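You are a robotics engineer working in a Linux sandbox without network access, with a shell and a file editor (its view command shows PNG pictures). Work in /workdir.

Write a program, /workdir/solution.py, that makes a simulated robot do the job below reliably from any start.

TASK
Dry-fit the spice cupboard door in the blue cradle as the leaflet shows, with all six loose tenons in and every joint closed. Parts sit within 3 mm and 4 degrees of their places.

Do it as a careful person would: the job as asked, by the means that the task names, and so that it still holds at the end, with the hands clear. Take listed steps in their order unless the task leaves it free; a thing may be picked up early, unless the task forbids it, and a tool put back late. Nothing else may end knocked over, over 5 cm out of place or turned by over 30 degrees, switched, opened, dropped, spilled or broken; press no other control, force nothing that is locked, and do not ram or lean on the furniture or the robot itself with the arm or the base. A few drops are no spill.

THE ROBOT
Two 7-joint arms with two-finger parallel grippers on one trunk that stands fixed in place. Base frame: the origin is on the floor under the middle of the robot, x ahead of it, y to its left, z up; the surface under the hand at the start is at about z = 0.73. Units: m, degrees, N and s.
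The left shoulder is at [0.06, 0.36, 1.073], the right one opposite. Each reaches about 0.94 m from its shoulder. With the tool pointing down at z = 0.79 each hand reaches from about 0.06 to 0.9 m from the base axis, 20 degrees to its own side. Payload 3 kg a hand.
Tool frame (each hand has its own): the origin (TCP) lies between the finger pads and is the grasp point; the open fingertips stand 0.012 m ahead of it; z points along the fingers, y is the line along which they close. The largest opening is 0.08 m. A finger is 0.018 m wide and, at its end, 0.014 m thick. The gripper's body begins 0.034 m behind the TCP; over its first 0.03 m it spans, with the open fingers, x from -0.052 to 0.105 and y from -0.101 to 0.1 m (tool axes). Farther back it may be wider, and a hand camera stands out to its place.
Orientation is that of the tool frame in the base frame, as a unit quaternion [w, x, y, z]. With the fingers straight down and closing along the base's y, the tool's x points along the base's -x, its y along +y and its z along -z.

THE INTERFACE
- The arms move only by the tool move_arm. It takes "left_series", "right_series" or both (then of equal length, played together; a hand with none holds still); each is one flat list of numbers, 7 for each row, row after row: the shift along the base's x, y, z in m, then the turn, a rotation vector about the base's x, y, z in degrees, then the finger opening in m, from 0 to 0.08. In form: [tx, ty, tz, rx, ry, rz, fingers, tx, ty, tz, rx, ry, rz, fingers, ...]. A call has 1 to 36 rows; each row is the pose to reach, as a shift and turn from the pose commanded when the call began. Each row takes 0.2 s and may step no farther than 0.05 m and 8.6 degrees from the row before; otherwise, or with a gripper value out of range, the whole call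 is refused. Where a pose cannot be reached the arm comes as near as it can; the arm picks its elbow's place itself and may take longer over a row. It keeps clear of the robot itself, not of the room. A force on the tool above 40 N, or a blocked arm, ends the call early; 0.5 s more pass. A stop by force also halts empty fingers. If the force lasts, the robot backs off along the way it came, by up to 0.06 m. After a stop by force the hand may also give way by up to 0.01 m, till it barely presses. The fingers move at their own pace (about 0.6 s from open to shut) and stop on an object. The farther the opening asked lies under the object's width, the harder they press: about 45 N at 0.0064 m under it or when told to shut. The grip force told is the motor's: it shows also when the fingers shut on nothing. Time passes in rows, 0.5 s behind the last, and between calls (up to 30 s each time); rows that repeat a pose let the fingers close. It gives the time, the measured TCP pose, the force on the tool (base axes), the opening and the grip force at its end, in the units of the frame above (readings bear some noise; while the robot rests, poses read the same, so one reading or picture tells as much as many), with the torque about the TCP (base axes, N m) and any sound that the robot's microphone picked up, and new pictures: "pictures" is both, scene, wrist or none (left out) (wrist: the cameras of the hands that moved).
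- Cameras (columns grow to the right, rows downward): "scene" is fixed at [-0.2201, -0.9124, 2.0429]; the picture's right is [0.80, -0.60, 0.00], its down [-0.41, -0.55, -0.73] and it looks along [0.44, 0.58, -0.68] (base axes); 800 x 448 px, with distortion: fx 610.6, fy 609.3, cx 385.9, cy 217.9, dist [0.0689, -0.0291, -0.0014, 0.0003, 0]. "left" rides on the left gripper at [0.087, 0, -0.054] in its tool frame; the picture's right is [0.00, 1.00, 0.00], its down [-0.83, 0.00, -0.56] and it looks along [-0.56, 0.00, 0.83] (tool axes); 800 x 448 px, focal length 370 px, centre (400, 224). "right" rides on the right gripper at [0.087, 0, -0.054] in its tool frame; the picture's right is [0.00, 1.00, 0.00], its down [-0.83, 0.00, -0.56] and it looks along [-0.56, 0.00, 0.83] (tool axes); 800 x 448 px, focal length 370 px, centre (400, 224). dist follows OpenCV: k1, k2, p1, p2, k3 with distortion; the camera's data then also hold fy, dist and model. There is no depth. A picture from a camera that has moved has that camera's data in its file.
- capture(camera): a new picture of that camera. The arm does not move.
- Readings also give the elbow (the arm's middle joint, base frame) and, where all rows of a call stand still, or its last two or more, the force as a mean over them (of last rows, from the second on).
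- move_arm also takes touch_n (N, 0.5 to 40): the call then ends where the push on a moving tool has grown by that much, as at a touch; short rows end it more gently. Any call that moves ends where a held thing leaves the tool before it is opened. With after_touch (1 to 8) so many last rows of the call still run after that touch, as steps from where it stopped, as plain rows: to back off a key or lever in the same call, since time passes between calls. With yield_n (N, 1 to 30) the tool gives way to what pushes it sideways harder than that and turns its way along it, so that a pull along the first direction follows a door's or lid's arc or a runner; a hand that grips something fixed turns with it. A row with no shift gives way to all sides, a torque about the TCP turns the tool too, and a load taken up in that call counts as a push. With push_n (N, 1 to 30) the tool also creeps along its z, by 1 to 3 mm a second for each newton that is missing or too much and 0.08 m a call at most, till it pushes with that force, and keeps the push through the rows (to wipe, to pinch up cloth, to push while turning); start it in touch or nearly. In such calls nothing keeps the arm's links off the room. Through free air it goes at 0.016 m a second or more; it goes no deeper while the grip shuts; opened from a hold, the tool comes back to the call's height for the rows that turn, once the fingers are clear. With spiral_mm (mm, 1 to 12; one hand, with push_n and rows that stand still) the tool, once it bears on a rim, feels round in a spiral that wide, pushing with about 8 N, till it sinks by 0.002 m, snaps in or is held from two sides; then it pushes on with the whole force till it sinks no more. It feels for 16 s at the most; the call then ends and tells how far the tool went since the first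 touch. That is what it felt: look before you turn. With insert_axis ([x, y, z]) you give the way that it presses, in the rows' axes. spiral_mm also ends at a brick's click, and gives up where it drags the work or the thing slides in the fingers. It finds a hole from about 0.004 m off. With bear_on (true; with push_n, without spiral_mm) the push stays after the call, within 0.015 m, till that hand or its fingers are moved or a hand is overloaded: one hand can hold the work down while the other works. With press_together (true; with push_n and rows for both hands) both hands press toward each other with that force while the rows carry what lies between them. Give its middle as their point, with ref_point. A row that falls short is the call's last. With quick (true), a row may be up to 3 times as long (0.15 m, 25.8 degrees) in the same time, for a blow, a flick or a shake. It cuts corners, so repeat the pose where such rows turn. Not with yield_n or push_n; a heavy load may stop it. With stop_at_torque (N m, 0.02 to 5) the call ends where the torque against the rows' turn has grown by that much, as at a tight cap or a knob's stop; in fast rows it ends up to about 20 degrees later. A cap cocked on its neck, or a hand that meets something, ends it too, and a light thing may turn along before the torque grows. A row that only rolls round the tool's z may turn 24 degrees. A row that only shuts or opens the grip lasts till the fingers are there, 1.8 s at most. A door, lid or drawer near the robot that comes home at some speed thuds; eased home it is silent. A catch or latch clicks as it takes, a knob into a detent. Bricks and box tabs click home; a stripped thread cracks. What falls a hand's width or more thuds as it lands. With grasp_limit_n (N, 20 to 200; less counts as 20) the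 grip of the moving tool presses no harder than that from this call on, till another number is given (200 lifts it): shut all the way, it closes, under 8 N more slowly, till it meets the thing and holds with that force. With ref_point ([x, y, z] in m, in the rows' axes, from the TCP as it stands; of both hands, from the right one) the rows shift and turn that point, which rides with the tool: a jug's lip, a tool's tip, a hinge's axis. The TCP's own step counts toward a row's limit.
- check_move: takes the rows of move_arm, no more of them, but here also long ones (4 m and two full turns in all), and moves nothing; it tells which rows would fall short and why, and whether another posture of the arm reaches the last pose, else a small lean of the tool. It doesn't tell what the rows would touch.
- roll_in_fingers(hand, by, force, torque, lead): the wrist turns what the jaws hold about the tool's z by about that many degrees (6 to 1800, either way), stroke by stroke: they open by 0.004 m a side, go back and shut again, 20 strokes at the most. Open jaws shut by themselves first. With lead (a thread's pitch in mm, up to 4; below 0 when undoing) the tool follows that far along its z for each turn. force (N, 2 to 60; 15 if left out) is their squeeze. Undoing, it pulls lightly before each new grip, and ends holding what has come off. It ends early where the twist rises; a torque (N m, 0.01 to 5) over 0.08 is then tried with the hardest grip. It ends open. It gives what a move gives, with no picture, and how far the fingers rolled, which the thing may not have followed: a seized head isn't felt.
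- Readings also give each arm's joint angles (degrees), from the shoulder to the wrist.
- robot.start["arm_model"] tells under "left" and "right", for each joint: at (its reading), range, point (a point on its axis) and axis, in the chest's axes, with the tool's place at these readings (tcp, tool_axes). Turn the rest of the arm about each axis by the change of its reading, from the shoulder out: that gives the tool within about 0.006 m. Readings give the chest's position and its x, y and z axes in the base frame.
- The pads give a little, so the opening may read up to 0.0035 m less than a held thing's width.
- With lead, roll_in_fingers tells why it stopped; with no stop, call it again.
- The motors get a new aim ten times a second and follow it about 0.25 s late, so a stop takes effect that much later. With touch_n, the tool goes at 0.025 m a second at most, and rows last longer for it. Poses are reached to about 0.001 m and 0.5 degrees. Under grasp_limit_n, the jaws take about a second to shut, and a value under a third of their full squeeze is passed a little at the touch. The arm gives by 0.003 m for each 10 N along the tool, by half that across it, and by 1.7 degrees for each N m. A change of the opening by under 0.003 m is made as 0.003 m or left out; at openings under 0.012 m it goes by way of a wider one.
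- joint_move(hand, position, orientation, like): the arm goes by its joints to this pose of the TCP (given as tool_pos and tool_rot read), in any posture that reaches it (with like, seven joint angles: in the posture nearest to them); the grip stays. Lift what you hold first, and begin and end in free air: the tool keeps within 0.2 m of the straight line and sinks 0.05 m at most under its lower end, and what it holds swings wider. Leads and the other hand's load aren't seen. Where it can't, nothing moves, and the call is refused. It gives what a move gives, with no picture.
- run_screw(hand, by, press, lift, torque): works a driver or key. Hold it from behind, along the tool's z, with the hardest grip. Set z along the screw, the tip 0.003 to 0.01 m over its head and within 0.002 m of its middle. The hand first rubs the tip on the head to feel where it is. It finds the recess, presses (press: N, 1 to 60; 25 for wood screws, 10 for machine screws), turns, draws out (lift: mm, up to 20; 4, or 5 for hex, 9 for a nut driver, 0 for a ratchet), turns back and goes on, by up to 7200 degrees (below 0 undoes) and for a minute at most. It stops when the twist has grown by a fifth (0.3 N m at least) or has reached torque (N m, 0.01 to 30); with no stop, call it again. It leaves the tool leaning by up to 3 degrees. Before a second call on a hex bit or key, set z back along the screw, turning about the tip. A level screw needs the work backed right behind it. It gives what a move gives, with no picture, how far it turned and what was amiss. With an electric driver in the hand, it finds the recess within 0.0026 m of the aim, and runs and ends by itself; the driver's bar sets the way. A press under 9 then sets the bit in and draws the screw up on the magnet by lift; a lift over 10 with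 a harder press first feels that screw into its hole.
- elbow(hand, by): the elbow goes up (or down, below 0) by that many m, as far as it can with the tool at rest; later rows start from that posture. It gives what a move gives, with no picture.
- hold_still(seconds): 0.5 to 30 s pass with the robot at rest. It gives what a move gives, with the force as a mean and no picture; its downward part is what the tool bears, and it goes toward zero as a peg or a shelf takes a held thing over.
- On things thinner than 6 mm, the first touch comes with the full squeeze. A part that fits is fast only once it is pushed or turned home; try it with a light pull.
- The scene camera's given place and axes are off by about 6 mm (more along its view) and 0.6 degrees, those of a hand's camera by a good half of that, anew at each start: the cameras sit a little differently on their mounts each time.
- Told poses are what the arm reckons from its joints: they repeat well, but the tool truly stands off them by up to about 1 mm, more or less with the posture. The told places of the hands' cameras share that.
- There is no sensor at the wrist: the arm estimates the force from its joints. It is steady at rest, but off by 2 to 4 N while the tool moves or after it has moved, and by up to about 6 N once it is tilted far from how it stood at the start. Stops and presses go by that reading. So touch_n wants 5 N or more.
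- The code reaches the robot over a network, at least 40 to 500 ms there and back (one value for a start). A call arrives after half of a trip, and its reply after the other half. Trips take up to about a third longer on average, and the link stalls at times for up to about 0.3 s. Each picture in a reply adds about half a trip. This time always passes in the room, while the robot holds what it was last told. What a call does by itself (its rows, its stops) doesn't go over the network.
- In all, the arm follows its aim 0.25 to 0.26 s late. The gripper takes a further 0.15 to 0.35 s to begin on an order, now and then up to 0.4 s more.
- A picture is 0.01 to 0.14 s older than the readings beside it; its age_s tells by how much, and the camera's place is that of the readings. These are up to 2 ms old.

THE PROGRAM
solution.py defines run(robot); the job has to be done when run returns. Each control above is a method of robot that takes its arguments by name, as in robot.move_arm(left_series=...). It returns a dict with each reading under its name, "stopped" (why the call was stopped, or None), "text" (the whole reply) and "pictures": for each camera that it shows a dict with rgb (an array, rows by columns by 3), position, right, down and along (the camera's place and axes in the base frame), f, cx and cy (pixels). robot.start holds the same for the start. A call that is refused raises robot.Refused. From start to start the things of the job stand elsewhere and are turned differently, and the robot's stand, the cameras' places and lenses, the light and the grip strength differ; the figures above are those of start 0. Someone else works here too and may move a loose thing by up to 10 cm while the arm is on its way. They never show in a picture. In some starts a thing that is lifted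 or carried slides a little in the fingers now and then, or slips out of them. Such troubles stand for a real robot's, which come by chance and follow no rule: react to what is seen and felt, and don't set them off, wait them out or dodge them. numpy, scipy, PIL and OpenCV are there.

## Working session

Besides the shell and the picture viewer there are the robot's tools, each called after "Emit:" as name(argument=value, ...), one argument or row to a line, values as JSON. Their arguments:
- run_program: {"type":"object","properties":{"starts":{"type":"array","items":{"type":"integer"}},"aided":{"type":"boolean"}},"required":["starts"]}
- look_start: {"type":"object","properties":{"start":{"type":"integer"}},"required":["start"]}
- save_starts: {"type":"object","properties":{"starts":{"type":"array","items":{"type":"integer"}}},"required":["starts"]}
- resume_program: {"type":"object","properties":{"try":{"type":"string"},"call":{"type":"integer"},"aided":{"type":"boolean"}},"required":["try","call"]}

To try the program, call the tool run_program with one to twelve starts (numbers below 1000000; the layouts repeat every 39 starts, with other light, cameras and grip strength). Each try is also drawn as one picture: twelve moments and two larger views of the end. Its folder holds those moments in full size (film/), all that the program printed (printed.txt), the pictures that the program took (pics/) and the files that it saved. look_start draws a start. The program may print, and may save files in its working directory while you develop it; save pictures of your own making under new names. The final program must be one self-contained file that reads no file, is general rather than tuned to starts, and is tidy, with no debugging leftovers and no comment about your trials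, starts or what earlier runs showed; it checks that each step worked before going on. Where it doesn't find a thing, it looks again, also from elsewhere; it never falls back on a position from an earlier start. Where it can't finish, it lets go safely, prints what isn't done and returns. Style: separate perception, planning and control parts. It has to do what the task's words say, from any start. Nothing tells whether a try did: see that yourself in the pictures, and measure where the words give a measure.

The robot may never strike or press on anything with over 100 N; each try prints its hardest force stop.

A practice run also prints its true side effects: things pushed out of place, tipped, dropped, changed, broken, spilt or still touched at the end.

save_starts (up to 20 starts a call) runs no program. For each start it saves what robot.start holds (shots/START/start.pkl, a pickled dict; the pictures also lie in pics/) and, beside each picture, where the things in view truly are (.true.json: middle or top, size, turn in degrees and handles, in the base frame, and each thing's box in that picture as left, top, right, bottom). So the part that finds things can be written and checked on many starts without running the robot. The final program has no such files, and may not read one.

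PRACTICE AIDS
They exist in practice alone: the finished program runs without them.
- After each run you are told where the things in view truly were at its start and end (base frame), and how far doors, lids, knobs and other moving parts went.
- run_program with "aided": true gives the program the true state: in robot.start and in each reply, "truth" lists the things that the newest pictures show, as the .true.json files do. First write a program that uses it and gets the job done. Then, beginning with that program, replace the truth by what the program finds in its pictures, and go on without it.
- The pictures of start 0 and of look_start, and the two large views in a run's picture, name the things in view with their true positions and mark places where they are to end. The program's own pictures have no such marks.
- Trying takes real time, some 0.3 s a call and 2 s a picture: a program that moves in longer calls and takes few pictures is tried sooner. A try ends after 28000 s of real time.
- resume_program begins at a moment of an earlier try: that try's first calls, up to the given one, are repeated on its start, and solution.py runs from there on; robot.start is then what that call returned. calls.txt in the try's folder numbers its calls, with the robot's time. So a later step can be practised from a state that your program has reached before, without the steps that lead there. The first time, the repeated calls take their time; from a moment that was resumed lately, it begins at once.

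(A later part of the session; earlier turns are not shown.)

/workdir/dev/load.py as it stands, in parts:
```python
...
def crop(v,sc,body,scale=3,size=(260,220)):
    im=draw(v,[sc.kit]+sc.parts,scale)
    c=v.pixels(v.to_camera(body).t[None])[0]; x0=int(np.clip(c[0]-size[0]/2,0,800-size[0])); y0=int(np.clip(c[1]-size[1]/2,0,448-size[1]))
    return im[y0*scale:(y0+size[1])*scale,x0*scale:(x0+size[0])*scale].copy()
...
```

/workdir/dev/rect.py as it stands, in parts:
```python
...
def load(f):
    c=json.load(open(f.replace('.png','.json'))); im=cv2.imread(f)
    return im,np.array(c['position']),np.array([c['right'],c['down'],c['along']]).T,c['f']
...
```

View /workdir/v/030_wrist.png

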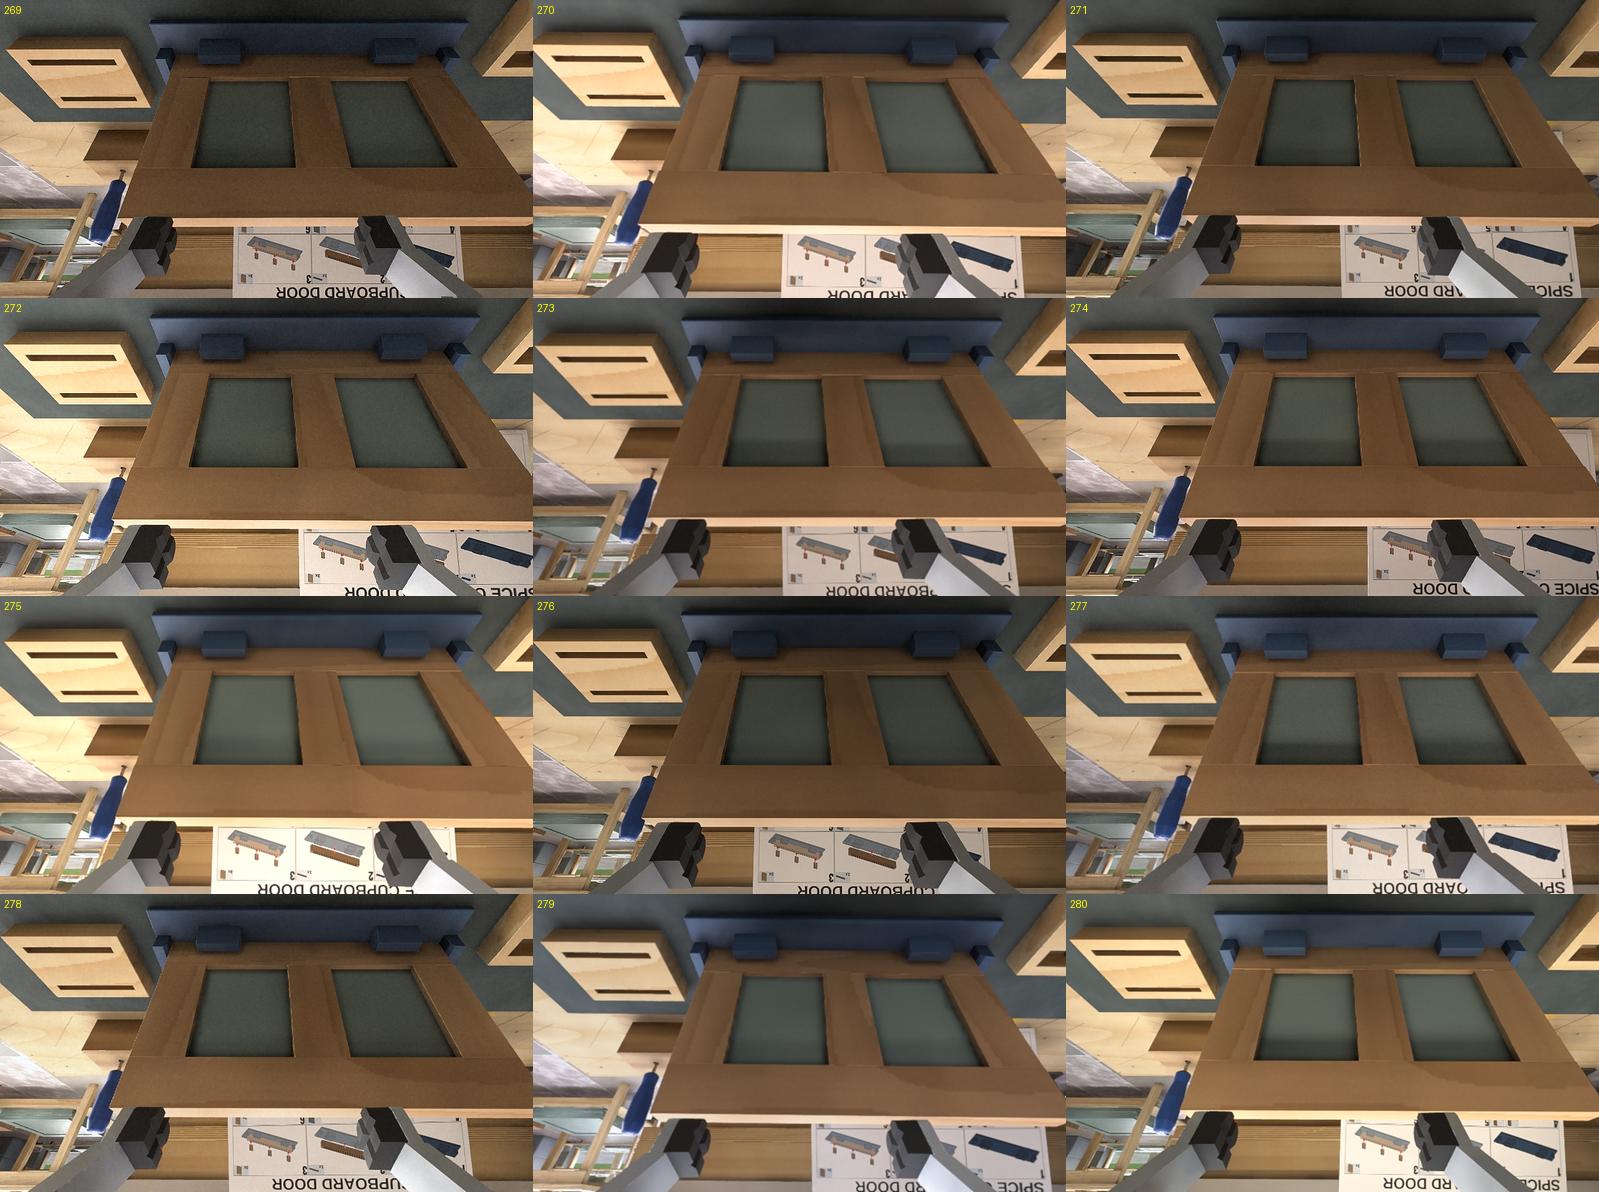

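View /workdir/v/030_scene.png

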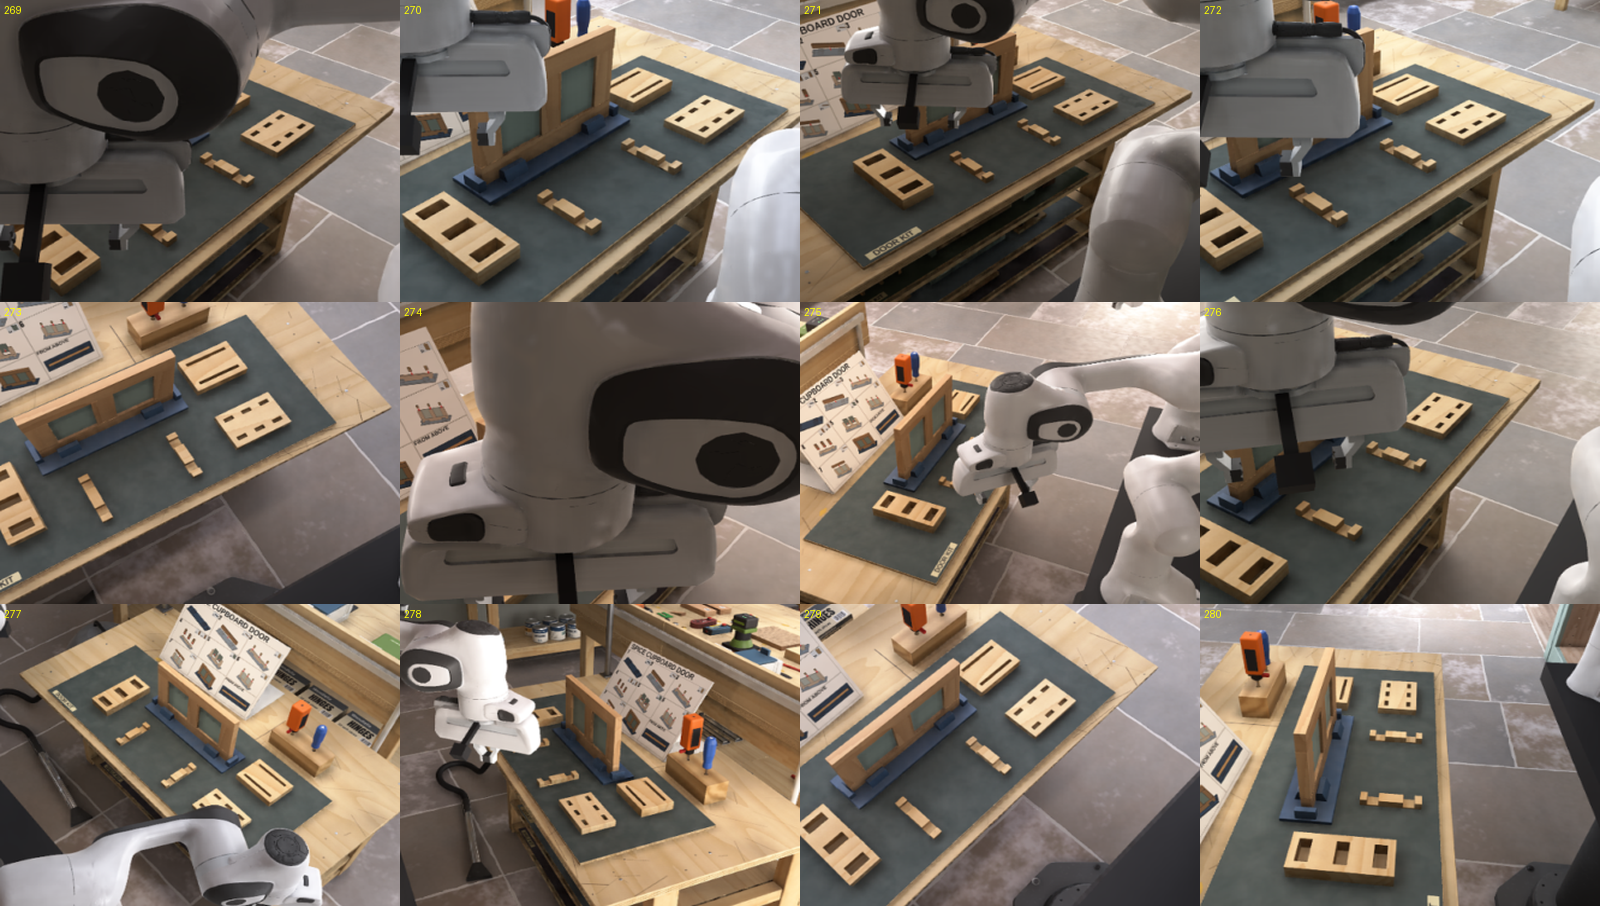

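Emit:
run_program(
  starts=[281,282,283,284,285,286,287,288,289,290,291,292],
)

```text
start 281: the program ran to its end; ended at 828 s after 428 calls; force stops 0; side effects: none; picture: runs/031_start281/film.png
truly, at the start (base frame, m): grooved stile middle [0.445, 0.01, 0.765], turned -90.0 degrees; grooved stile middle [0.515, 0.01, 0.765], turned -90.0 degrees; end rail middle [0.386, 0.26, 0.801], turned -76.0 degrees; twin groove rail middle [0.624, 0.381, 0.801], turned -148.0 degrees; end rail middle [0.734, 0.116, 0.801], turned -175.0 degrees; painted door panel middle [0.622, -0.28, 0.812], turned -90.0 degrees; painted door panel middle [0.682, -0.28, 0.812], turned -90.0 degrees; loose tenon middle [0.455, -0.235, 0.763], turned -90.0 degrees; loose tenon middle [0.455, -0.282, 0.763], turned -90.0 degrees; loose tenon middle [0.455, -0.329, 0.763], turned -90.0 degrees; loose tenon middle [0.51, -0.235, 0.763], turned -90.0 degrees; loose tenon middle [0.51, -0.282, 0.763], turned -90.0 degrees; loose tenon middle [0.51, -0.329, 0.763], turned -90.0 degrees; door kit board middle [0.575, 0.01, 0.75], turned -90.0 degrees; door cradle middle [0.635, 0.01, 0.757], turned -90.0 degrees; cross screwdriver middle [0.83, -0.301, 0.831], turned -90.0 degrees
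truly, at the end (base frame, m): grooved stile middle [0.635, 0.01, 0.773], turned -90.0 degrees; grooved stile middle [0.635, 0.01, 0.943], turned -90.0 degrees; end rail middle [0.635, -0.131, 0.858], turned 90.0 degrees; twin groove rail middle [0.635, 0.01, 0.858], turned 90.0 degrees; end rail middle [0.635, 0.15, 0.858], turned -90.0 degrees; painted door panel middle [0.635, 0.081, 0.857], turned -90.0 degrees; painted door panel middle [0.635, -0.061, 0.857], turned -90.0 degrees
truly, parts that move: way bar (green end pushed in: it drives in; red: o slides from -5 (shut) to 5 (open) mm: 5 at the start, 5 to 5 on the way, 5 at the end
The door is dry-fitted in the cradle.

start 282: the program ran to its end; ended at 846 s after 411 calls; force stops 0; side effects: none; picture: runs/031_start282/film.png
truly, at the start (base frame, m): grooved stile middle [0.787, 0.125, 0.761], turned -96.0 degrees; grooved stile middle [0.565, 0.06, 0.765], turned -90.0 degrees; end rail middle [0.724, 0.37, 0.801], turned 52.0 degrees; twin groove rail middle [0.456, 0.334, 0.801], turned -74.0 degrees; end rail middle [0.461, 0.248, 0.801], turned 20.0 degrees; painted door panel middle [0.672, -0.23, 0.812], turned -90.0 degrees; painted door panel middle [0.732, -0.23, 0.812], turned -90.0 degrees; loose tenon middle [0.505, -0.185, 0.763], turned -90.0 degrees; loose tenon middle [0.505, -0.232, 0.763], turned -90.0 degrees; loose tenon middle [0.505, -0.279, 0.763], turned -90.0 degrees; loose tenon middle [0.56, -0.185, 0.763], turned -90.0 degrees; loose tenon middle [0.56, -0.232, 0.763], turned -90.0 degrees; loose tenon middle [0.56, -0.279, 0.763], turned -90.0 degrees; door kit board middle [0.625, 0.06, 0.75], turned -90.0 degrees; door cradle middle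 [0.685, 0.06, 0.757], turned -90.0 degrees; cross screwdriver middle [0.88, -0.251, 0.831], turned -90.0 degrees
truly, at the end (base frame, m): grooved stile middle [0.685, 0.061, 0.773], turned -90.0 degrees; grooved stile middle [0.685, 0.061, 0.943], turned -90.0 degrees; end rail middle [0.685, 0.202, 0.858], turned -90.0 degrees; twin groove rail middle [0.685, 0.061, 0.858], turned -90.0 degrees; end rail middle [0.685, -0.08, 0.858], turned 90.0 degrees; painted door panel middle [0.685, 0.131, 0.857], turned -90.0 degrees; painted door panel middle [0.685, -0.01, 0.857], turned -90.0 degrees
truly, parts that move: way bar (green end pushed in: it drives in; red: o slides from -5 (shut) to 5 (open) mm: 5 at the start, 5 to 5 on the way, 5 at the end; electric cross screwdriver shaft turns from 0 (shut) to 360 (open) degrees: 0 at the start, 0 to 0 on the way, 0 at the end
The door is dry-fitted in the cradle.

start 283: the program ran to its end; ended at 809 s after 446 calls; force stops 0; side effects: none; picture: runs/031_start283/film.png
truly, at the start (base frame, m): grooved stile middle [0.437, 0.02, 0.761], turned 94.0 degrees; grooved stile middle [0.565, 0.11, 0.765], turned -90.0 degrees; end rail middle [0.444, 0.289, 0.801], turned -175.0 degrees; twin groove rail middle [0.698, 0.434, 0.801], turned -25.0 degrees; end rail middle [0.576, 0.326, 0.801], turned -8.0 degrees; painted door panel middle [0.675, -0.18, 0.812], turned -90.0 degrees; painted door panel middle [0.735, -0.18, 0.812], turned -90.0 degrees; loose tenon middle [0.505, -0.135, 0.763], turned -90.0 degrees; loose tenon middle [0.505, -0.182, 0.763], turned -90.0 degrees; loose tenon middle [0.505, -0.229, 0.763], turned -90.0 degrees; loose tenon middle [0.56, -0.135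, 0.763], turned -90.0 degrees; loose tenon middle [0.56, -0.182, 0.763], turned -90.0 degrees; loose tenon middle [0.56, -0.229, 0.763], turned -90.0 degrees; door kit board middle [0.625, 0.11, 0.75], turned -90.0 degrees; door cradle middle [0.685, 0.11, 0.757], turned -90.0 degrees; cross screwdriver middle [0.88, -0.201, 0.831], turned -90.0 degrees
truly, at the end (base frame, m): grooved stile middle [0.685, 0.11, 0.773], turned 90.0 degrees; grooved stile middle [0.685, 0.11, 0.943], turned -90.0 degrees; end rail middle [0.685, -0.031, 0.858], turned 90.0 degrees; twin groove rail middle [0.686, 0.11, 0.858], turned -89.0 degrees; end rail middle [0.686, 0.251, 0.858], turned -89.0 degrees; painted door panel middle [0.685, 0.18, 0.857], turned -90.0 degrees; painted door panel middle [0.685, 0.04, 0.857], turned -90.0 degrees
truly, parts that move: way bar (green end pushed in: it drives in; red: o slides from -5 (shut) to 5 (open) mm: 5 at the start, 5 to 5 on the way, 5 at the end; electric cross screwdriver shaft turns from 0 (shut) to 360 (open) degrees: 0 at the start, 0 to 0 on the way, 0 at the end
Trying anew: the left arm was stopped: stopped in row 12 (left hand): the held thing left the tool; the commanded pose is now the measured one.
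The door is dry-fitted in the cradle.

start 284: the program ran to its end; ended at 831 s after 456 calls; force stops 0; side effects: none; picture: runs/031_start284/film.png
truly, at the start (base frame, m): grooved stile middle [0.496, -0.135, 0.761], turned -90.0 degrees; grooved stile middle [0.615, -0.04, 0.765], turned -90.0 degrees; end rail middle [0.562, 0.03, 0.801], turned 135.0 degrees; twin groove rail middle [0.505, 0.24, 0.801], turned -21.0 degrees; end rail middle [0.811, 0.172, 0.801], turned 0.0 degrees; painted door panel middle [0.722, -0.33, 0.812], turned -90.0 degrees; painted door panel middle [0.782, -0.33, 0.812], turned -90.0 degrees; loose tenon middle [0.555, -0.285, 0.763], turned -90.0 degrees; loose tenon middle [0.555, -0.332, 0.763], turned -90.0 degrees; loose tenon middle [0.555, -0.379, 0.763], turned -90.0 degrees; loose tenon middle [0.61, -0.285, 0.763], turned -90.0 degrees; loose tenon middle [0.61, -0.332, 0.763], turned -90.0 degrees; loose tenon middle [0.61, -0.379, 0.763], turned -90.0 degrees; door kit board middle [0.675, -0.04, 0.75], turned -90.0 degrees; door cradle middle [0.735, -0.04, 0.757], turned -90.0 degrees
truly, at the end (base frame, m): grooved stile middle [0.735, -0.039, 0.773], turned -90.0 degrees; grooved stile middle [0.735, -0.038, 0.943], turned -90.0 degrees; end rail middle [0.736, -0.179, 0.858], turned 90.0 degrees; twin groove rail middle [0.735, -0.038, 0.858], turned 90.0 degrees; end rail middle [0.735, 0.102, 0.858], turned -90.0 degrees; painted door panel middle [0.735, 0.032, 0.857], turned -90.0 degrees; painted door panel middle [0.735, -0.109, 0.857], turned -90.0 degrees
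truly, parts that move: way bar (green end pushed in: it drives in; red: o slides from -5 (shut) to 5 (open) mm: 5 at the start, 5 to 5 on the way, 5 at the end
Trying anew: the right arm was stopped: stopped in row 9 (right hand): the held thing left the tool; the commanded pose is now the measured one.
The door is dry-fitted in the cradle.

start 285: the program ran to its end; ended at 870 s after 431 calls; force stops 0; side effects: none; picture: runs/031_start285/film.png
truly, at the start (base frame, m): grooved stile middle [0.545, 0.01, 0.765], turned -90.0 degrees; grooved stile middle [0.615, 0.01, 0.765], turned -90.0 degrees; end rail middle [0.517, 0.264, 0.801], turned 87.0 degrees; twin groove rail middle [0.822, 0.213, 0.801], turned 2.0 degrees; end rail middle [0.725, 0.347, 0.801], turned 8.0 degrees; painted door panel middle [0.722, -0.28, 0.812], turned -90.0 degrees; painted door panel middle [0.782, -0.28, 0.812], turned -90.0 degrees; loose tenon middle [0.555, -0.235, 0.763], turned -90.0 degrees; loose tenon middle [0.555, -0.282, 0.763], turned -90.0 degrees; loose tenon middle [0.555, -0.329, 0.763], turned -90.0 degrees; loose tenon middle [0.61, -0.235, 0.763], turned -90.0 degrees; loose tenon middle [0.61, -0.282, 0.763], turned -90.0 degrees; loose tenon middle [0.61, -0.329, 0.763], turned -90.0 degrees; door kit board middle [0.675, 0.01, 0.75], turned -90.0 degrees; door cradle middle [0.735, 0.01, 0.757], turned -90.0 degrees; cross screwdriver middle [0.93, -0.301, 0.831], turned -90.0 degrees
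truly, at the end (base frame, m): grooved stile middle [0.735, 0.01, 0.773], turned -90.0 degrees; grooved stile middle [0.735, 0.01, 0.943], turned -90.0 degrees; end rail middle [0.735, -0.131, 0.858], turned 90.0 degrees; twin groove rail middle [0.735, 0.009, 0.858], turned -90.0 degrees; end rail middle [0.735, 0.151, 0.858], turned -90.0 degrees; painted door panel middle [0.735, 0.079, 0.857], turned -90.0 degrees; painted door panel middle [0.735, -0.061, 0.857], turned -90.0 degrees
truly, parts that move: way bar (green end pushed in: it drives in; red: o slides from -5 (shut) to 5 (open) mm: 5 at the start, 5 to 5 on the way, 5 at the end; electric cross screwdriver shaft turns from 0 (shut) to 360 (open) degrees: 0 at the start, 0 to 0 on the way, 0 at the end
The door is dry-fitted in the cradle.

start 286: the program ran to its end; ended at 1651 s after 880 calls; force stops 0; side effects: none; picture: runs/031_start286/film.png
truly, at the start (base frame, m): grooved stile middle [0.27, -0.116, 0.752], turned 89.0 degrees; grooved stile middle [0.415, 0.06, 0.765], turned -90.0 degrees; end rail middle [0.312, 0.369, 0.801], turned -95.0 degrees; twin groove rail middle [0.445, 0.424, 0.801], turned -161.0 degrees; end rail middle [0.344, 0.005, 0.801], turned 74.0 degrees; painted door panel middle [0.522, -0.23, 0.812], turned -90.0 degrees; painted door panel middle [0.582, -0.23, 0.812], turned -90.0 degrees; loose tenon middle [0.355, -0.185, 0.763], turned -90.0 degrees; loose tenon middle [0.355, -0.232, 0.763], turned -90.0 degrees; loose tenon middle [0.355, -0.279, 0.763], turned -90.0 degrees; loose tenon middle [0.41, -0.185, 0.763], turned -90.0 degrees; loose tenon middle [0.41, -0.232, 0.763], turned -90.0 degrees; loose tenon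 middle [0.41, -0.279, 0.763], turned -90.0 degrees; electric cross screwdriver middle [0.729, -0.167, 0.889], turned -90.0 degrees; cross screwdriver middle [0.73, -0.251, 0.831], turned -90.0 degrees; way bar (green end pushed in: it drives in; red: o middle [0.724, -0.167, 0.838], slid to 0.005 (shut -0.005, open 0.005)
truly, at the end (base frame, m): grooved stile middle [0.536, 0.06, 0.773], turned 90.0 degrees; grooved stile middle [0.415, 0.06, 0.765], turned -90.0 degrees; end rail middle [0.635, -0.091, 0.801], turned 0.0 degrees; twin groove rail middle [0.536, 0.061, 0.858], turned 90.0 degrees; end rail middle [0.535, 0.201, 0.858], turned -90.0 degrees; painted door panel middle [0.52, -0.23, 0.812], turned -90.0 degrees; painted door panel middle [0.58, -0.23, 0.812], turned -90.0 degrees; loose tenon middle [0.536, -0.087, 0.807], turned -89.0 degrees; loose tenon middle [0.355, -0.279, 0.763], turned -90.0 degrees; loose tenon middle [0.41, -0.232, 0.763], turned -90.0 degrees; loose tenon middle [0.41, -0.279, 0.763], turned -90.0 degrees
truly, parts that move: way bar (green end pushed in: it drives in; red: o slides from -5 (shut) to 5 (open) mm: 5 at the start, 5 to 5 on the way, 5 at the end; electric cross screwdriver shaft turns from 0 (shut) to 360 (open) degrees: 0 at the start, 0 to 0 on the way, 0 at the end
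Trying anew: the left arm was stopped: stopped in row 12 (left hand): the held thing left the tool; the commanded pose is now the measured one.
Trying anew: the left arm was stopped: stopped in row 5 (left hand): the held thing left the tool; the commanded pose is now the measured one.
Trying anew: the end rail doesn't go into its place.
Trying anew: the end rail doesn't go into its place.
Trying anew: the end rail doesn't go into its place.
Trying anew: the end rail doesn't go into its place.
Trying anew: the end rail doesn't go into its place.
Trying anew: the end rail doesn't go into its place.
Trying anew: the end rail doesn't go into its place.
Trying anew: the end rail doesn't go into its place.
Trying anew: the right arm was stopped: stopped in row 11 (right hand): the held thing left the tool; the commanded pose is now the measured one.
Trying anew: the end rail doesn't go into its place.
Not done: the right rail keeps going wrong; the right rail isn't fitted; the left panel isn't fitted; the right panel isn't fitted; the upper left tenon isn't fitted; the upper middle tenon isn't fitted; the upper right tenon isn't fitted; the top stile isn't fitted.

start 287: the program ran to its end; ended at 701 s after 420 calls; force stops 0; side effects: none; picture: runs/031_start287/film.png
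truly, at the start (base frame, m): grooved stile middle [0.495, 0.06, 0.765], turned -90.0 degrees; grooved stile middle [0.565, 0.06, 0.765], turned -90.0 degrees; end rail middle [0.684, 0.417, 0.801], turned -52.0 degrees; twin groove rail middle [0.487, 0.338, 0.801], turned -29.0 degrees; end rail middle [0.444, 0.206, 0.801], turned -127.0 degrees; painted door panel middle [0.672, -0.23, 0.812], turned -90.0 degrees; painted door panel middle [0.732, -0.23, 0.812], turned -90.0 degrees; loose tenon middle [0.505, -0.185, 0.763], turned -90.0 degrees; loose tenon middle [0.505, -0.232, 0.763], turned -90.0 degrees; loose tenon middle [0.505, -0.279, 0.763], turned -90.0 degrees; loose tenon middle [0.56, -0.185, 0.763], turned -90.0 degrees; loose tenon middle [0.56, -0.232, 0.763], turned -90.0 degrees; loose tenon middle [0.56, -0.279, 0.763], turned -90.0 degrees; door kit board middle [0.625, 0.06, 0.75], turned -90.0 degrees; door cradle middle [0.685, 0.06, 0.757], turned -90.0 degrees; door leaflet middle [0.948, 0.271, 0.863], turned -92.0 degrees
truly, at the end (base frame, m): grooved stile middle [0.685, 0.061, 0.773], turned -90.0 degrees; grooved stile middle [0.685, 0.06, 0.943], turned -90.0 degrees; end rail middle [0.685, 0.202, 0.858], turned -90.0 degrees; twin groove rail middle [0.686, 0.06, 0.858], turned -90.0 degrees; end rail middle [0.686, -0.08, 0.858], turned 90.0 degrees; painted door panel middle [0.685, 0.131, 0.857], turned -90.0 degrees; painted door panel middle [0.686, -0.01, 0.857], turned -90.0 degrees
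truly, parts that move: way bar (green end pushed in: it drives in; red: o slides from -5 (shut) to 5 (open) mm: 5 at the start, 5 to 5 on the way, 5 at the end
The door is dry-fitted in the cradle.

start 288: the program ran to its end; ended at 866 s after 428 calls; force stops 0; side effects: none; picture: runs/031_start288/film.png
truly, at the start (base frame, m): grooved stile middle [0.545, -0.004, 0.765], turned 90.0 degrees; grooved stile middle [0.615, 0.01, 0.765], turned -90.0 degrees; end rail middle [0.787, 0.342, 0.801], turned 101.0 degrees; twin groove rail middle [0.526, 0.201, 0.801], turned 160.0 degrees; end rail middle [0.506, 0.267, 0.801], turned -59.0 degrees; painted door panel middle [0.725, -0.28, 0.812], turned -90.0 degrees; painted door panel middle [0.785, -0.28, 0.812], turned -90.0 degrees; loose tenon middle [0.555, -0.235, 0.763], turned -90.0 degrees; loose tenon middle [0.555, -0.282, 0.763], turned -90.0 degrees; loose tenon middle [0.555, -0.329, 0.763], turned -90.0 degrees; loose tenon middle [0.61, -0.235, 0.763], turned -90.0 degrees; loose tenon middle [0.61, -0.282, 0.763], turned -90.0 degrees; loose tenon middle [0.61, -0.329, 0.763], turned -90.0 degrees; door kit board middle [0.675, 0.01, 0.75], turned -90.0 degrees; door cradle middle [0.735, 0.01, 0.757], turned -90.0 degrees
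truly, at the end (base frame, m): grooved stile middle [0.735, 0.01, 0.773], turned 90.0 degrees; grooved stile middle [0.735, 0.01, 0.943], turned -90.0 degrees; end rail middle [0.735, 0.151, 0.858], turned -90.0 degrees; twin groove rail middle [0.735, 0.01, 0.858], turned 90.0 degrees; end rail middle [0.735, -0.131, 0.858], turned 90.0 degrees; painted door panel middle [0.735, 0.08, 0.857], turned -90.0 degrees; painted door panel middle [0.735, -0.06, 0.857], turned -90.0 degrees
truly, parts that move: way bar (green end pushed in: it drives in; red: o slides from -5 (shut) to 5 (open) mm: 5 at the start, 5 to 5 on the way, 5 at the end; electric cross screwdriver shaft turns from 0 (shut) to 360 (open) degrees: 0 at the start, 0 to 0 on the way, 0 at the end
The door is dry-fitted in the cradle.

start 289: the program ran to its end; ended at 793 s after 420 calls; force stops 0; side effects: none; picture: runs/031_start289/film.png
truly, at the start (base frame, m): grooved stile middle [0.545, 0.06, 0.765], turned -90.0 degrees; grooved stile middle [0.615, 0.06, 0.765], turned -90.0 degrees; end rail middle [0.496, 0.128, 0.801], turned 124.0 degrees; twin groove rail middle [0.769, 0.315, 0.801], turned 131.0 degrees; end rail middle [0.495, 0.31, 0.801], turned 103.0 degrees; painted door panel middle [0.722, -0.23, 0.812], turned -90.0 degrees; painted door panel middle [0.782, -0.23, 0.812], turned -90.0 degrees; loose tenon middle [0.555, -0.185, 0.763], turned -90.0 degrees; loose tenon middle [0.555, -0.232, 0.763], turned -90.0 degrees; loose tenon middle [0.555, -0.279, 0.763], turned -90.0 degrees; loose tenon middle [0.61, -0.185, 0.763], turned -90.0 degrees; loose tenon middle [0.61, -0.232, 0.763], turned -90.0 degrees; loose tenon middle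 [0.61, -0.279, 0.763], turned -90.0 degrees; door cradle middle [0.735, 0.06, 0.757], turned -90.0 degrees; door kit board middle [0.675, 0.06, 0.75], turned -90.0 degrees; electric cross screwdriver middle [0.929, -0.167, 0.889], turned -90.0 degrees
truly, at the end (base frame, m): grooved stile middle [0.735, 0.06, 0.773], turned -90.0 degrees; grooved stile middle [0.735, 0.059, 0.943], turned -90.0 degrees; end rail middle [0.735, -0.081, 0.858], turned 90.0 degrees; twin groove rail middle [0.735, 0.06, 0.858], turned 90.0 degrees; end rail middle [0.736, 0.201, 0.858], turned -90.0 degrees; painted door panel middle [0.735, 0.131, 0.857], turned -90.0 degrees; painted door panel middle [0.735, -0.011, 0.857], turned -90.0 degrees
truly, parts that move: way bar (green end pushed in: it drives in; red: o slides from -5 (shut) to 5 (open) mm: 5 at the start, 5 to 5 on the way, 5 at the end; electric cross screwdriver shaft turns from 0 (shut) to 360 (open) degrees: 0 at the start, 0 to 0 on the way, 0 at the end
The door is dry-fitted in the cradle.

start 290: the program ran to its end; ended at 694 s after 408 calls; force stops 0; side effects: none; picture: runs/031_start290/film.png
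truly, at the start (base frame, m): grooved stile middle [0.545, 0.16, 0.765], turned -90.0 degrees; grooved stile middle [0.615, 0.16, 0.765], turned -90.0 degrees; end rail middle [0.731, 0.504, 0.801], turned -61.0 degrees; twin groove rail middle [0.649, 0.522, 0.801], turned -9.0 degrees; end rail middle [0.53, 0.427, 0.801], turned 70.0 degrees; painted door panel middle [0.722, -0.13, 0.812], turned -90.0 degrees; painted door panel middle [0.782, -0.13, 0.812], turned -90.0 degrees; loose tenon middle [0.555, -0.085, 0.763], turned -90.0 degrees; loose tenon middle [0.555, -0.132, 0.763], turned -90.0 degrees; loose tenon middle [0.555, -0.179, 0.763], turned -90.0 degrees; loose tenon middle [0.61, -0.085, 0.763], turned -90.0 degrees; loose tenon middle [0.61, -0.132, 0.763], turned -90.0 degrees; loose tenon middle [0.61, -0.179, 0.763], turned -90.0 degrees; door kit board middle [0.675, 0.16, 0.75], turned -90.0 degrees; door cradle middle [0.735, 0.16, 0.757], turned -90.0 degrees; electric cross screwdriver middle [0.929, -0.067, 0.889], turned -90.0 degrees
truly, at the end (base frame, m): grooved stile middle [0.735, 0.159, 0.773], turned -90.0 degrees; grooved stile middle [0.734, 0.159, 0.943], turned -90.0 degrees; end rail middle [0.734, 0.3, 0.858], turned -90.0 degrees; twin groove rail middle [0.735, 0.159, 0.858], turned -90.0 degrees; end rail middle [0.735, 0.018, 0.858], turned 90.0 degrees; painted door panel middle [0.735, 0.229, 0.857], turned -89.0 degrees; painted door panel middle [0.735, 0.089, 0.857], turned -90.0 degrees
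truly, parts that move: way bar (green end pushed in: it drives in; red: o slides from -5 (shut) to 5 (open) mm: 5 at the start, 5 to 5 on the way, 5 at the end
The door is dry-fitted in the cradle.

start 291: the program ran to its end; ended at 1140 s after 596 calls; force stops 1, the hardest at 40 N; side effects: none; picture: runs/031_start291/film.png
truly, at the start (base frame, m): grooved stile middle [0.545, 0.01, 0.765], turned -90.0 degrees; grooved stile middle [0.615, 0.01, 0.765], turned -90.0 degrees; end rail middle [0.825, 0.177, 0.801], turned 179.0 degrees; twin groove rail middle [0.852, 0.118, 0.801], turned -169.0 degrees; end rail middle [0.691, 0.359, 0.801], turned 17.0 degrees; painted door panel middle [0.722, -0.28, 0.812], turned -90.0 degrees; painted door panel middle [0.782, -0.28, 0.812], turned -90.0 degrees; loose tenon middle [0.555, -0.235, 0.763], turned -90.0 degrees; loose tenon middle [0.555, -0.282, 0.763], turned -90.0 degrees; loose tenon middle [0.555, -0.329, 0.763], turned -90.0 degrees; loose tenon middle [0.61, -0.235, 0.763], turned -90.0 degrees; loose tenon middle [0.61, -0.282, 0.763], turned -90.0 degrees; loose tenon middle [0.61, -0.329, 0.763], turned -90.0 degrees; door kit board middle [0.675, 0.01, 0.75], turned -90.0 degrees; door cradle middle [0.735, 0.01, 0.757], turned -90.0 degrees
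truly, at the end (base frame, m): grooved stile middle [0.736, 0.009, 0.773], turned -90.0 degrees; grooved stile middle [0.735, 0.009, 0.943], turned 90.0 degrees; end rail middle [0.735, -0.131, 0.858], turned 90.0 degrees; twin groove rail middle [0.736, 0.009, 0.858], turned 90.0 degrees; end rail middle [0.736, 0.151, 0.858], turned -90.0 degrees; painted door panel middle [0.736, 0.08, 0.857], turned -90.0 degrees; painted door panel middle [0.736, -0.061, 0.857], turned -90.0 degrees
truly, parts that move: way bar (green end pushed in: it drives in; red: o slides from -5 (shut) to 5 (open) mm: 5 at the start, 5 to 5 on the way, 5 at the end
Trying anew: the right arm was stopped: stopped in row 2 (right hand): the force on the tool passed its limit at 40 N (the readings are from after the stop); the commanded pose is now the measured one.
Trying anew: the left arm was stopped: stopped in row 6 (left hand): the held thing left the tool; the commanded pose is now the measured one.
Trying anew: the top stile's grooves aren't as they seemed from afar.
Trying anew: the top stile's grooves aren't as they seemed from afar.
The door is dry-fitted in the cradle.

start 292: the program ran to its end; ended at 801 s after 406 calls; force stops 0; side effects: none; picture: runs/031_start292/film.png
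truly, at the start (base frame, m): grooved stile middle [0.445, 0.01, 0.765], turned -90.0 degrees; grooved stile middle [0.515, 0.01, 0.765], turned -90.0 degrees; end rail middle [0.437, 0.222, 0.801], turned -118.0 degrees; twin groove rail middle [0.556, 0.371, 0.801], turned 130.0 degrees; end rail middle [0.51, 0.204, 0.801], turned -177.0 degrees; painted door panel middle [0.622, -0.28, 0.812], turned -90.0 degrees; painted door panel middle [0.682, -0.28, 0.812], turned -90.0 degrees; loose tenon middle [0.455, -0.235, 0.763], turned -90.0 degrees; loose tenon middle [0.455, -0.282, 0.763], turned -90.0 degrees; loose tenon middle [0.455, -0.329, 0.763], turned -90.0 degrees; loose tenon middle [0.51, -0.235, 0.763], turned -90.0 degrees; loose tenon middle [0.51, -0.282, 0.763], turned -90.0 degrees; loose tenon middle [0.51, -0.329, 0.763], turned -90.0 degrees; door cradle middle [0.635, 0.01, 0.757], turned -90.0 degrees; door kit board middle [0.575, 0.01, 0.75], turned -90.0 degrees; cross screwdriver middle [0.83, -0.301, 0.831], turned -90.0 degrees
truly, at the end (base frame, m): grooved stile middle [0.635, 0.01, 0.773], turned -90.0 degrees; grooved stile middle [0.635, 0.009, 0.943], turned -90.0 degrees; end rail middle [0.635, 0.15, 0.858], turned -91.0 degrees; twin groove rail middle [0.635, 0.009, 0.858], turned 90.0 degrees; end rail middle [0.635, -0.132, 0.858], turned 90.0 degrees; painted door panel middle [0.635, 0.079, 0.857], turned -90.0 degrees; painted door panel middle [0.635, -0.061, 0.857], turned -90.0 degrees
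truly, parts that move: way bar (green end pushed in: it drives in; red: o slides from -5 (shut) to 5 (open) mm: 5 at the start, 5 to 5 on the way, 5 at the end; electric cross screwdriver shaft turns from 0 (shut) to 360 (open) degrees: 0 at the start, 0 to 0 on the way, 0 at the end
The door is dry-fitted in the cradle.
```

```bash
cd /workdir; cmp solution.py dev/solution_030.py && echo same; ls runs/031_start286; head -5 runs/031_start286/calls.txt | cut -c1-300; grep -n -i -E "stopped|left the tool" runs/031_start286/calls.txt | cut -c1-220 | head; ls runs/031_start286/pics | grep png | wc -l; ls runs/031_start286/film
```

```text
same
calls.txt
film
film.png
pics
printed.txt
solution.py
1 2.4 s move_arm
2 3.8 s joint_move
3 5.8 s move_arm
4 6.8 s move_arm
5 12.1 s move_arm
270
00_0s.png
01_41s.png
02_125s.png
03_178s.png
04_253s.png
05_400s.png
06_562s.png
07_868s.png
08_1018s.png
09_1196s.png
10_1470s.png
11_1651s.png
```

View /workdir/runs/031_start286/film.png

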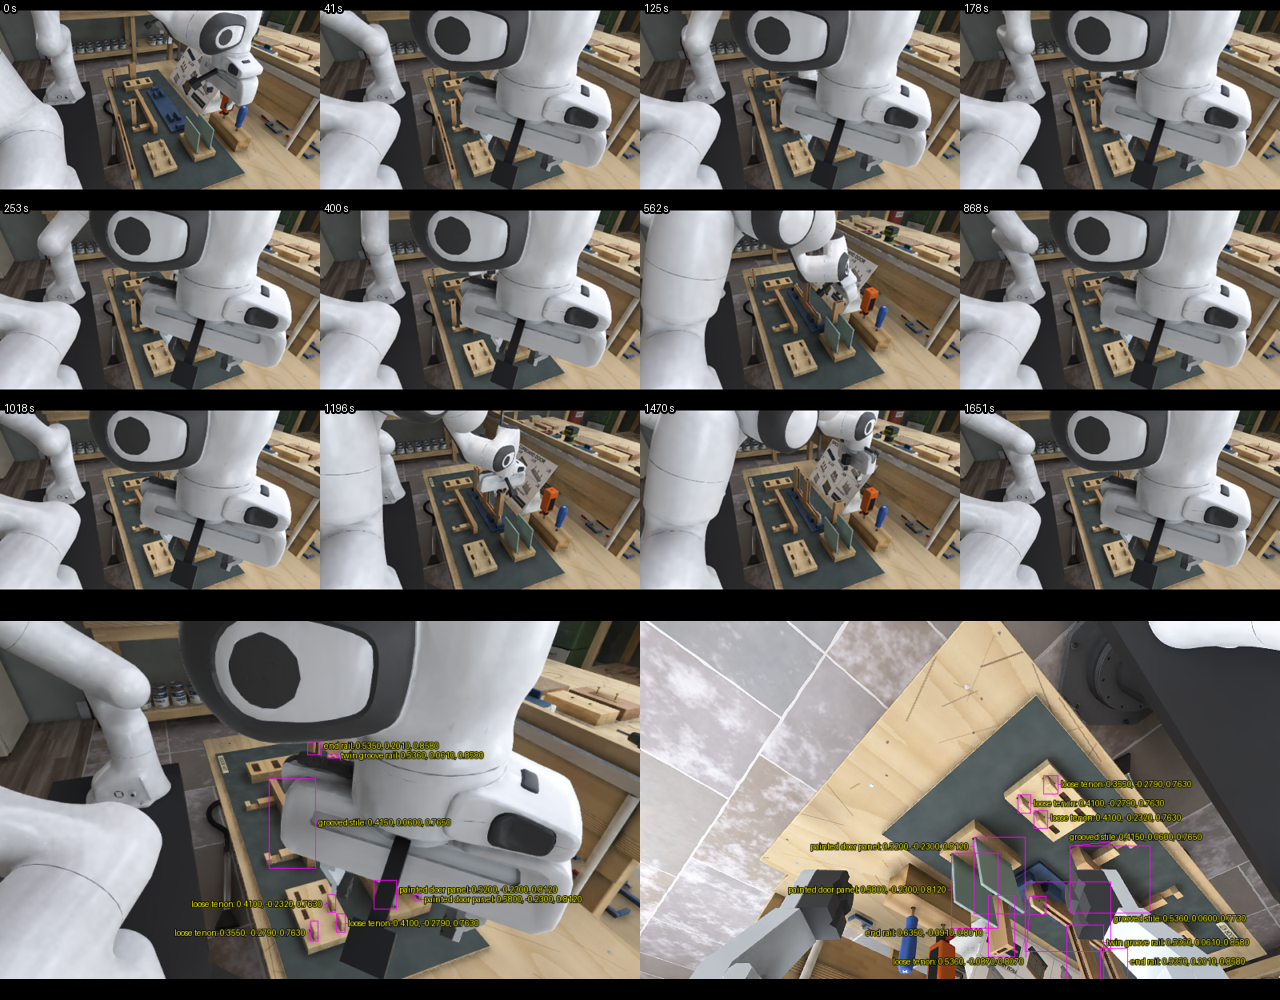

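```bash
cd /workdir; python3 - <<'EOF'
import glob, json, numpy as np
o=np.array([0.535,0.06,0.739])
out=[]
for f in sorted(glob.glob('runs/031_start286/pics/*.json')):
    d=json.load(open(f)); n=f.split('/')[-1][:-5]
    if 'position' in d: out.append("%s%s(%d,%d,%d)"%(n[:3],n[4],*((np.array(d['position'])-o)*1000)))
print(' '.join(out[:140]))
EOF
```

```text
000l(-48,126,398) 000r(-74,-355,364) 000s(-340,-731,644) 005l(-242,20,484) 008l(-329,80,432) 010l(-147,200,357) 013l(-105,16,353) 016l(-238,229,404) 019l(-63,446,373) 021l(-27,163,352) 026r(-326,-79,434) 029r(-143,-200,359) 032r(-234,-229,406) 035r(-59,-446,375) 037r(-24,-163,354) 043l(-263,-90,121) 045l(-263,-89,75) 053l(0,87,145) 055l(0,86,125) 068l(0,86,151) 073l(-179,-158,139) 081l(0,227,170) 083l(1,227,150) 099l(0,227,180) 104l(-124,-158,139) 110l(0,87,170) 112l(0,87,150) 115l(0,87,153) 131l(0,87,180) 135l(-180,-198,125) 147l(30,-307,318) 149l(72,-203,317) 151l(30,-98,317) 153l(-74,-55,317) 156l(-178,-98,317) 158l(-221,-203,317) 160l(-178,-307,318) 164l(-126,-231,180) 172l(-187,-28,342) 175r(-238,-186,273) 178r(-234,-162,263) 189r(0,-203,200) 191r(0,-204,184) 206r(0,-209,207) 211l(-171,335,209) 213l(-171,335,165) 219l(0,88,265) 222l(0,87,244) 236l(1,88,275) 241l(-167,28,210) 243l(-166,28,164) 251l(-104,-140,262) 254l(-68,-55,263) 256l(-104,31,262) 258l(-190,67,262) 260l(-276,32,262) 262l(-312,-54,262) 264l(-277,-140,262) 269r(-212,-139,210) 271r(-212,-139,165) 276r(0,-227,265) 279r(1,-227,246) 282r(0,-228,242) 286r(0,-230,237) 289r(0,-232,233) 292r(0,-231,231) 295r(0,-235,227) 298r(1,-233,225) 301r(-1,-236,223) 305r(0,-237,220) 308r(0,-234,219) 316r(3,-149,161) 318r(4,-151,140) 324r(4,-151,189) 326r(15,-63,325) 328r(-20,-149,325) 330r(15,-237,324) 332r(101,-272,325) 334r(187,-236,325) 336r(223,-150,324) 342r(5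,-151,195) 344r(6,-152,150) 350r(1,-237,250) 352r(2,-234,232) 355r(0,-234,231) 359r(0,-236,227) 362r(0,-237,225) 365r(0,-235,225) 368r(0,-238,223) 371r(1,-237,223) 374r(-1,-236,222) 377r(1,-239,220) 380r(1,-236,220) 388r(2,-149,161) 390r(2,-151,139) 395r(3,-151,189) 397r(13,-63,325) 399r(-21,-150,325) 401r(14,-236,325) 403r(101,-272,325) 406r(187,-236,324) 408r(223,-150,325) 413r(13,-151,209) 415r(13,-152,164) 421r(1,-227,265) 423r(1,-228,246) 426r(1,-226,246) 429r(0,-227,245) 432r(1,-229,243) 435r(0,-228,241) 438r(0,-232,237) 441r(2,-231,236) 445r(0,-231,236) 448r(0,-233,235) 451r(1,-231,233) 458r(7,-149,175) 460r(8,-151,153) 465r(7,-151,203) 467r(12,-63,325) 469r(-22,-149,324) 472r(14,-236,325) 474r(100,-272,325) 476r(186,-236,325) 478r(222,-149,324) 483l(4,-150,195) 485l(5,-149,149) 492l(1,236,251) 494l(0,236,230) 506l(0,236,261) 510l(-285,314,238) 512l(-285,314,193) 519l(64,-140,294) 521l(63,-140,274) 524l(63,-140,276) 527l(62,-140,276) 530l(63,-141,276) 533l(63,-139,276) 536l(63,-141,275) 539l(64,-140,276) 542l(61,-139,276)
```

```bash
cd /workdir; python3 - <<'EOF'
import glob
from PIL import Image, ImageDraw
names=['164_left','175_right','178_right','189_right','191_right','206_right','276_right','279_right','308_right','328_right','326_right','332_right']
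out=Image.new('RGB',(1599,1192))
for i,n in enumerate(names):
    im=Image.open(f'runs/031_start286/pics/{n}.png').convert('RGB').crop((150,60,650,340)).resize((533,298),Image.LANCZOS)
    ImageDraw.Draw(im).text((4,4),n,fill=(255,255,0)); out.paste(im,(i%3*533,i//3*298))
out.save('v/286a.png')
EOF
sed -n 186,209p runs/031_start286/calls.txt | tr '\n' ';'
```

```text
186 397.3 s move_arm;187 400.3 s move_arm;188 401.0 s move_arm;189 403.8 s move_arm;190 405.2 s move_arm;191 406.0 s move_arm;192 406.8 s move_arm;193 408.0 s move_arm;194 409.6 s move_arm;195 410.9 s move_arm;196 412.5 s move_arm;197 413.3 s move_arm;198 414.1 s move_arm;199 414.9 s move_arm;200 416.1 s move_arm;201 417.3 s move_arm;202 418.1 s move_arm;203 422.3 s move_arm;204 423.3 s joint_move;205 426.9 s move_arm;206 427.6 s move_arm;207 429.9 s move_arm;208 430.7 s move_arm;209 431.8 s move_arm;
```

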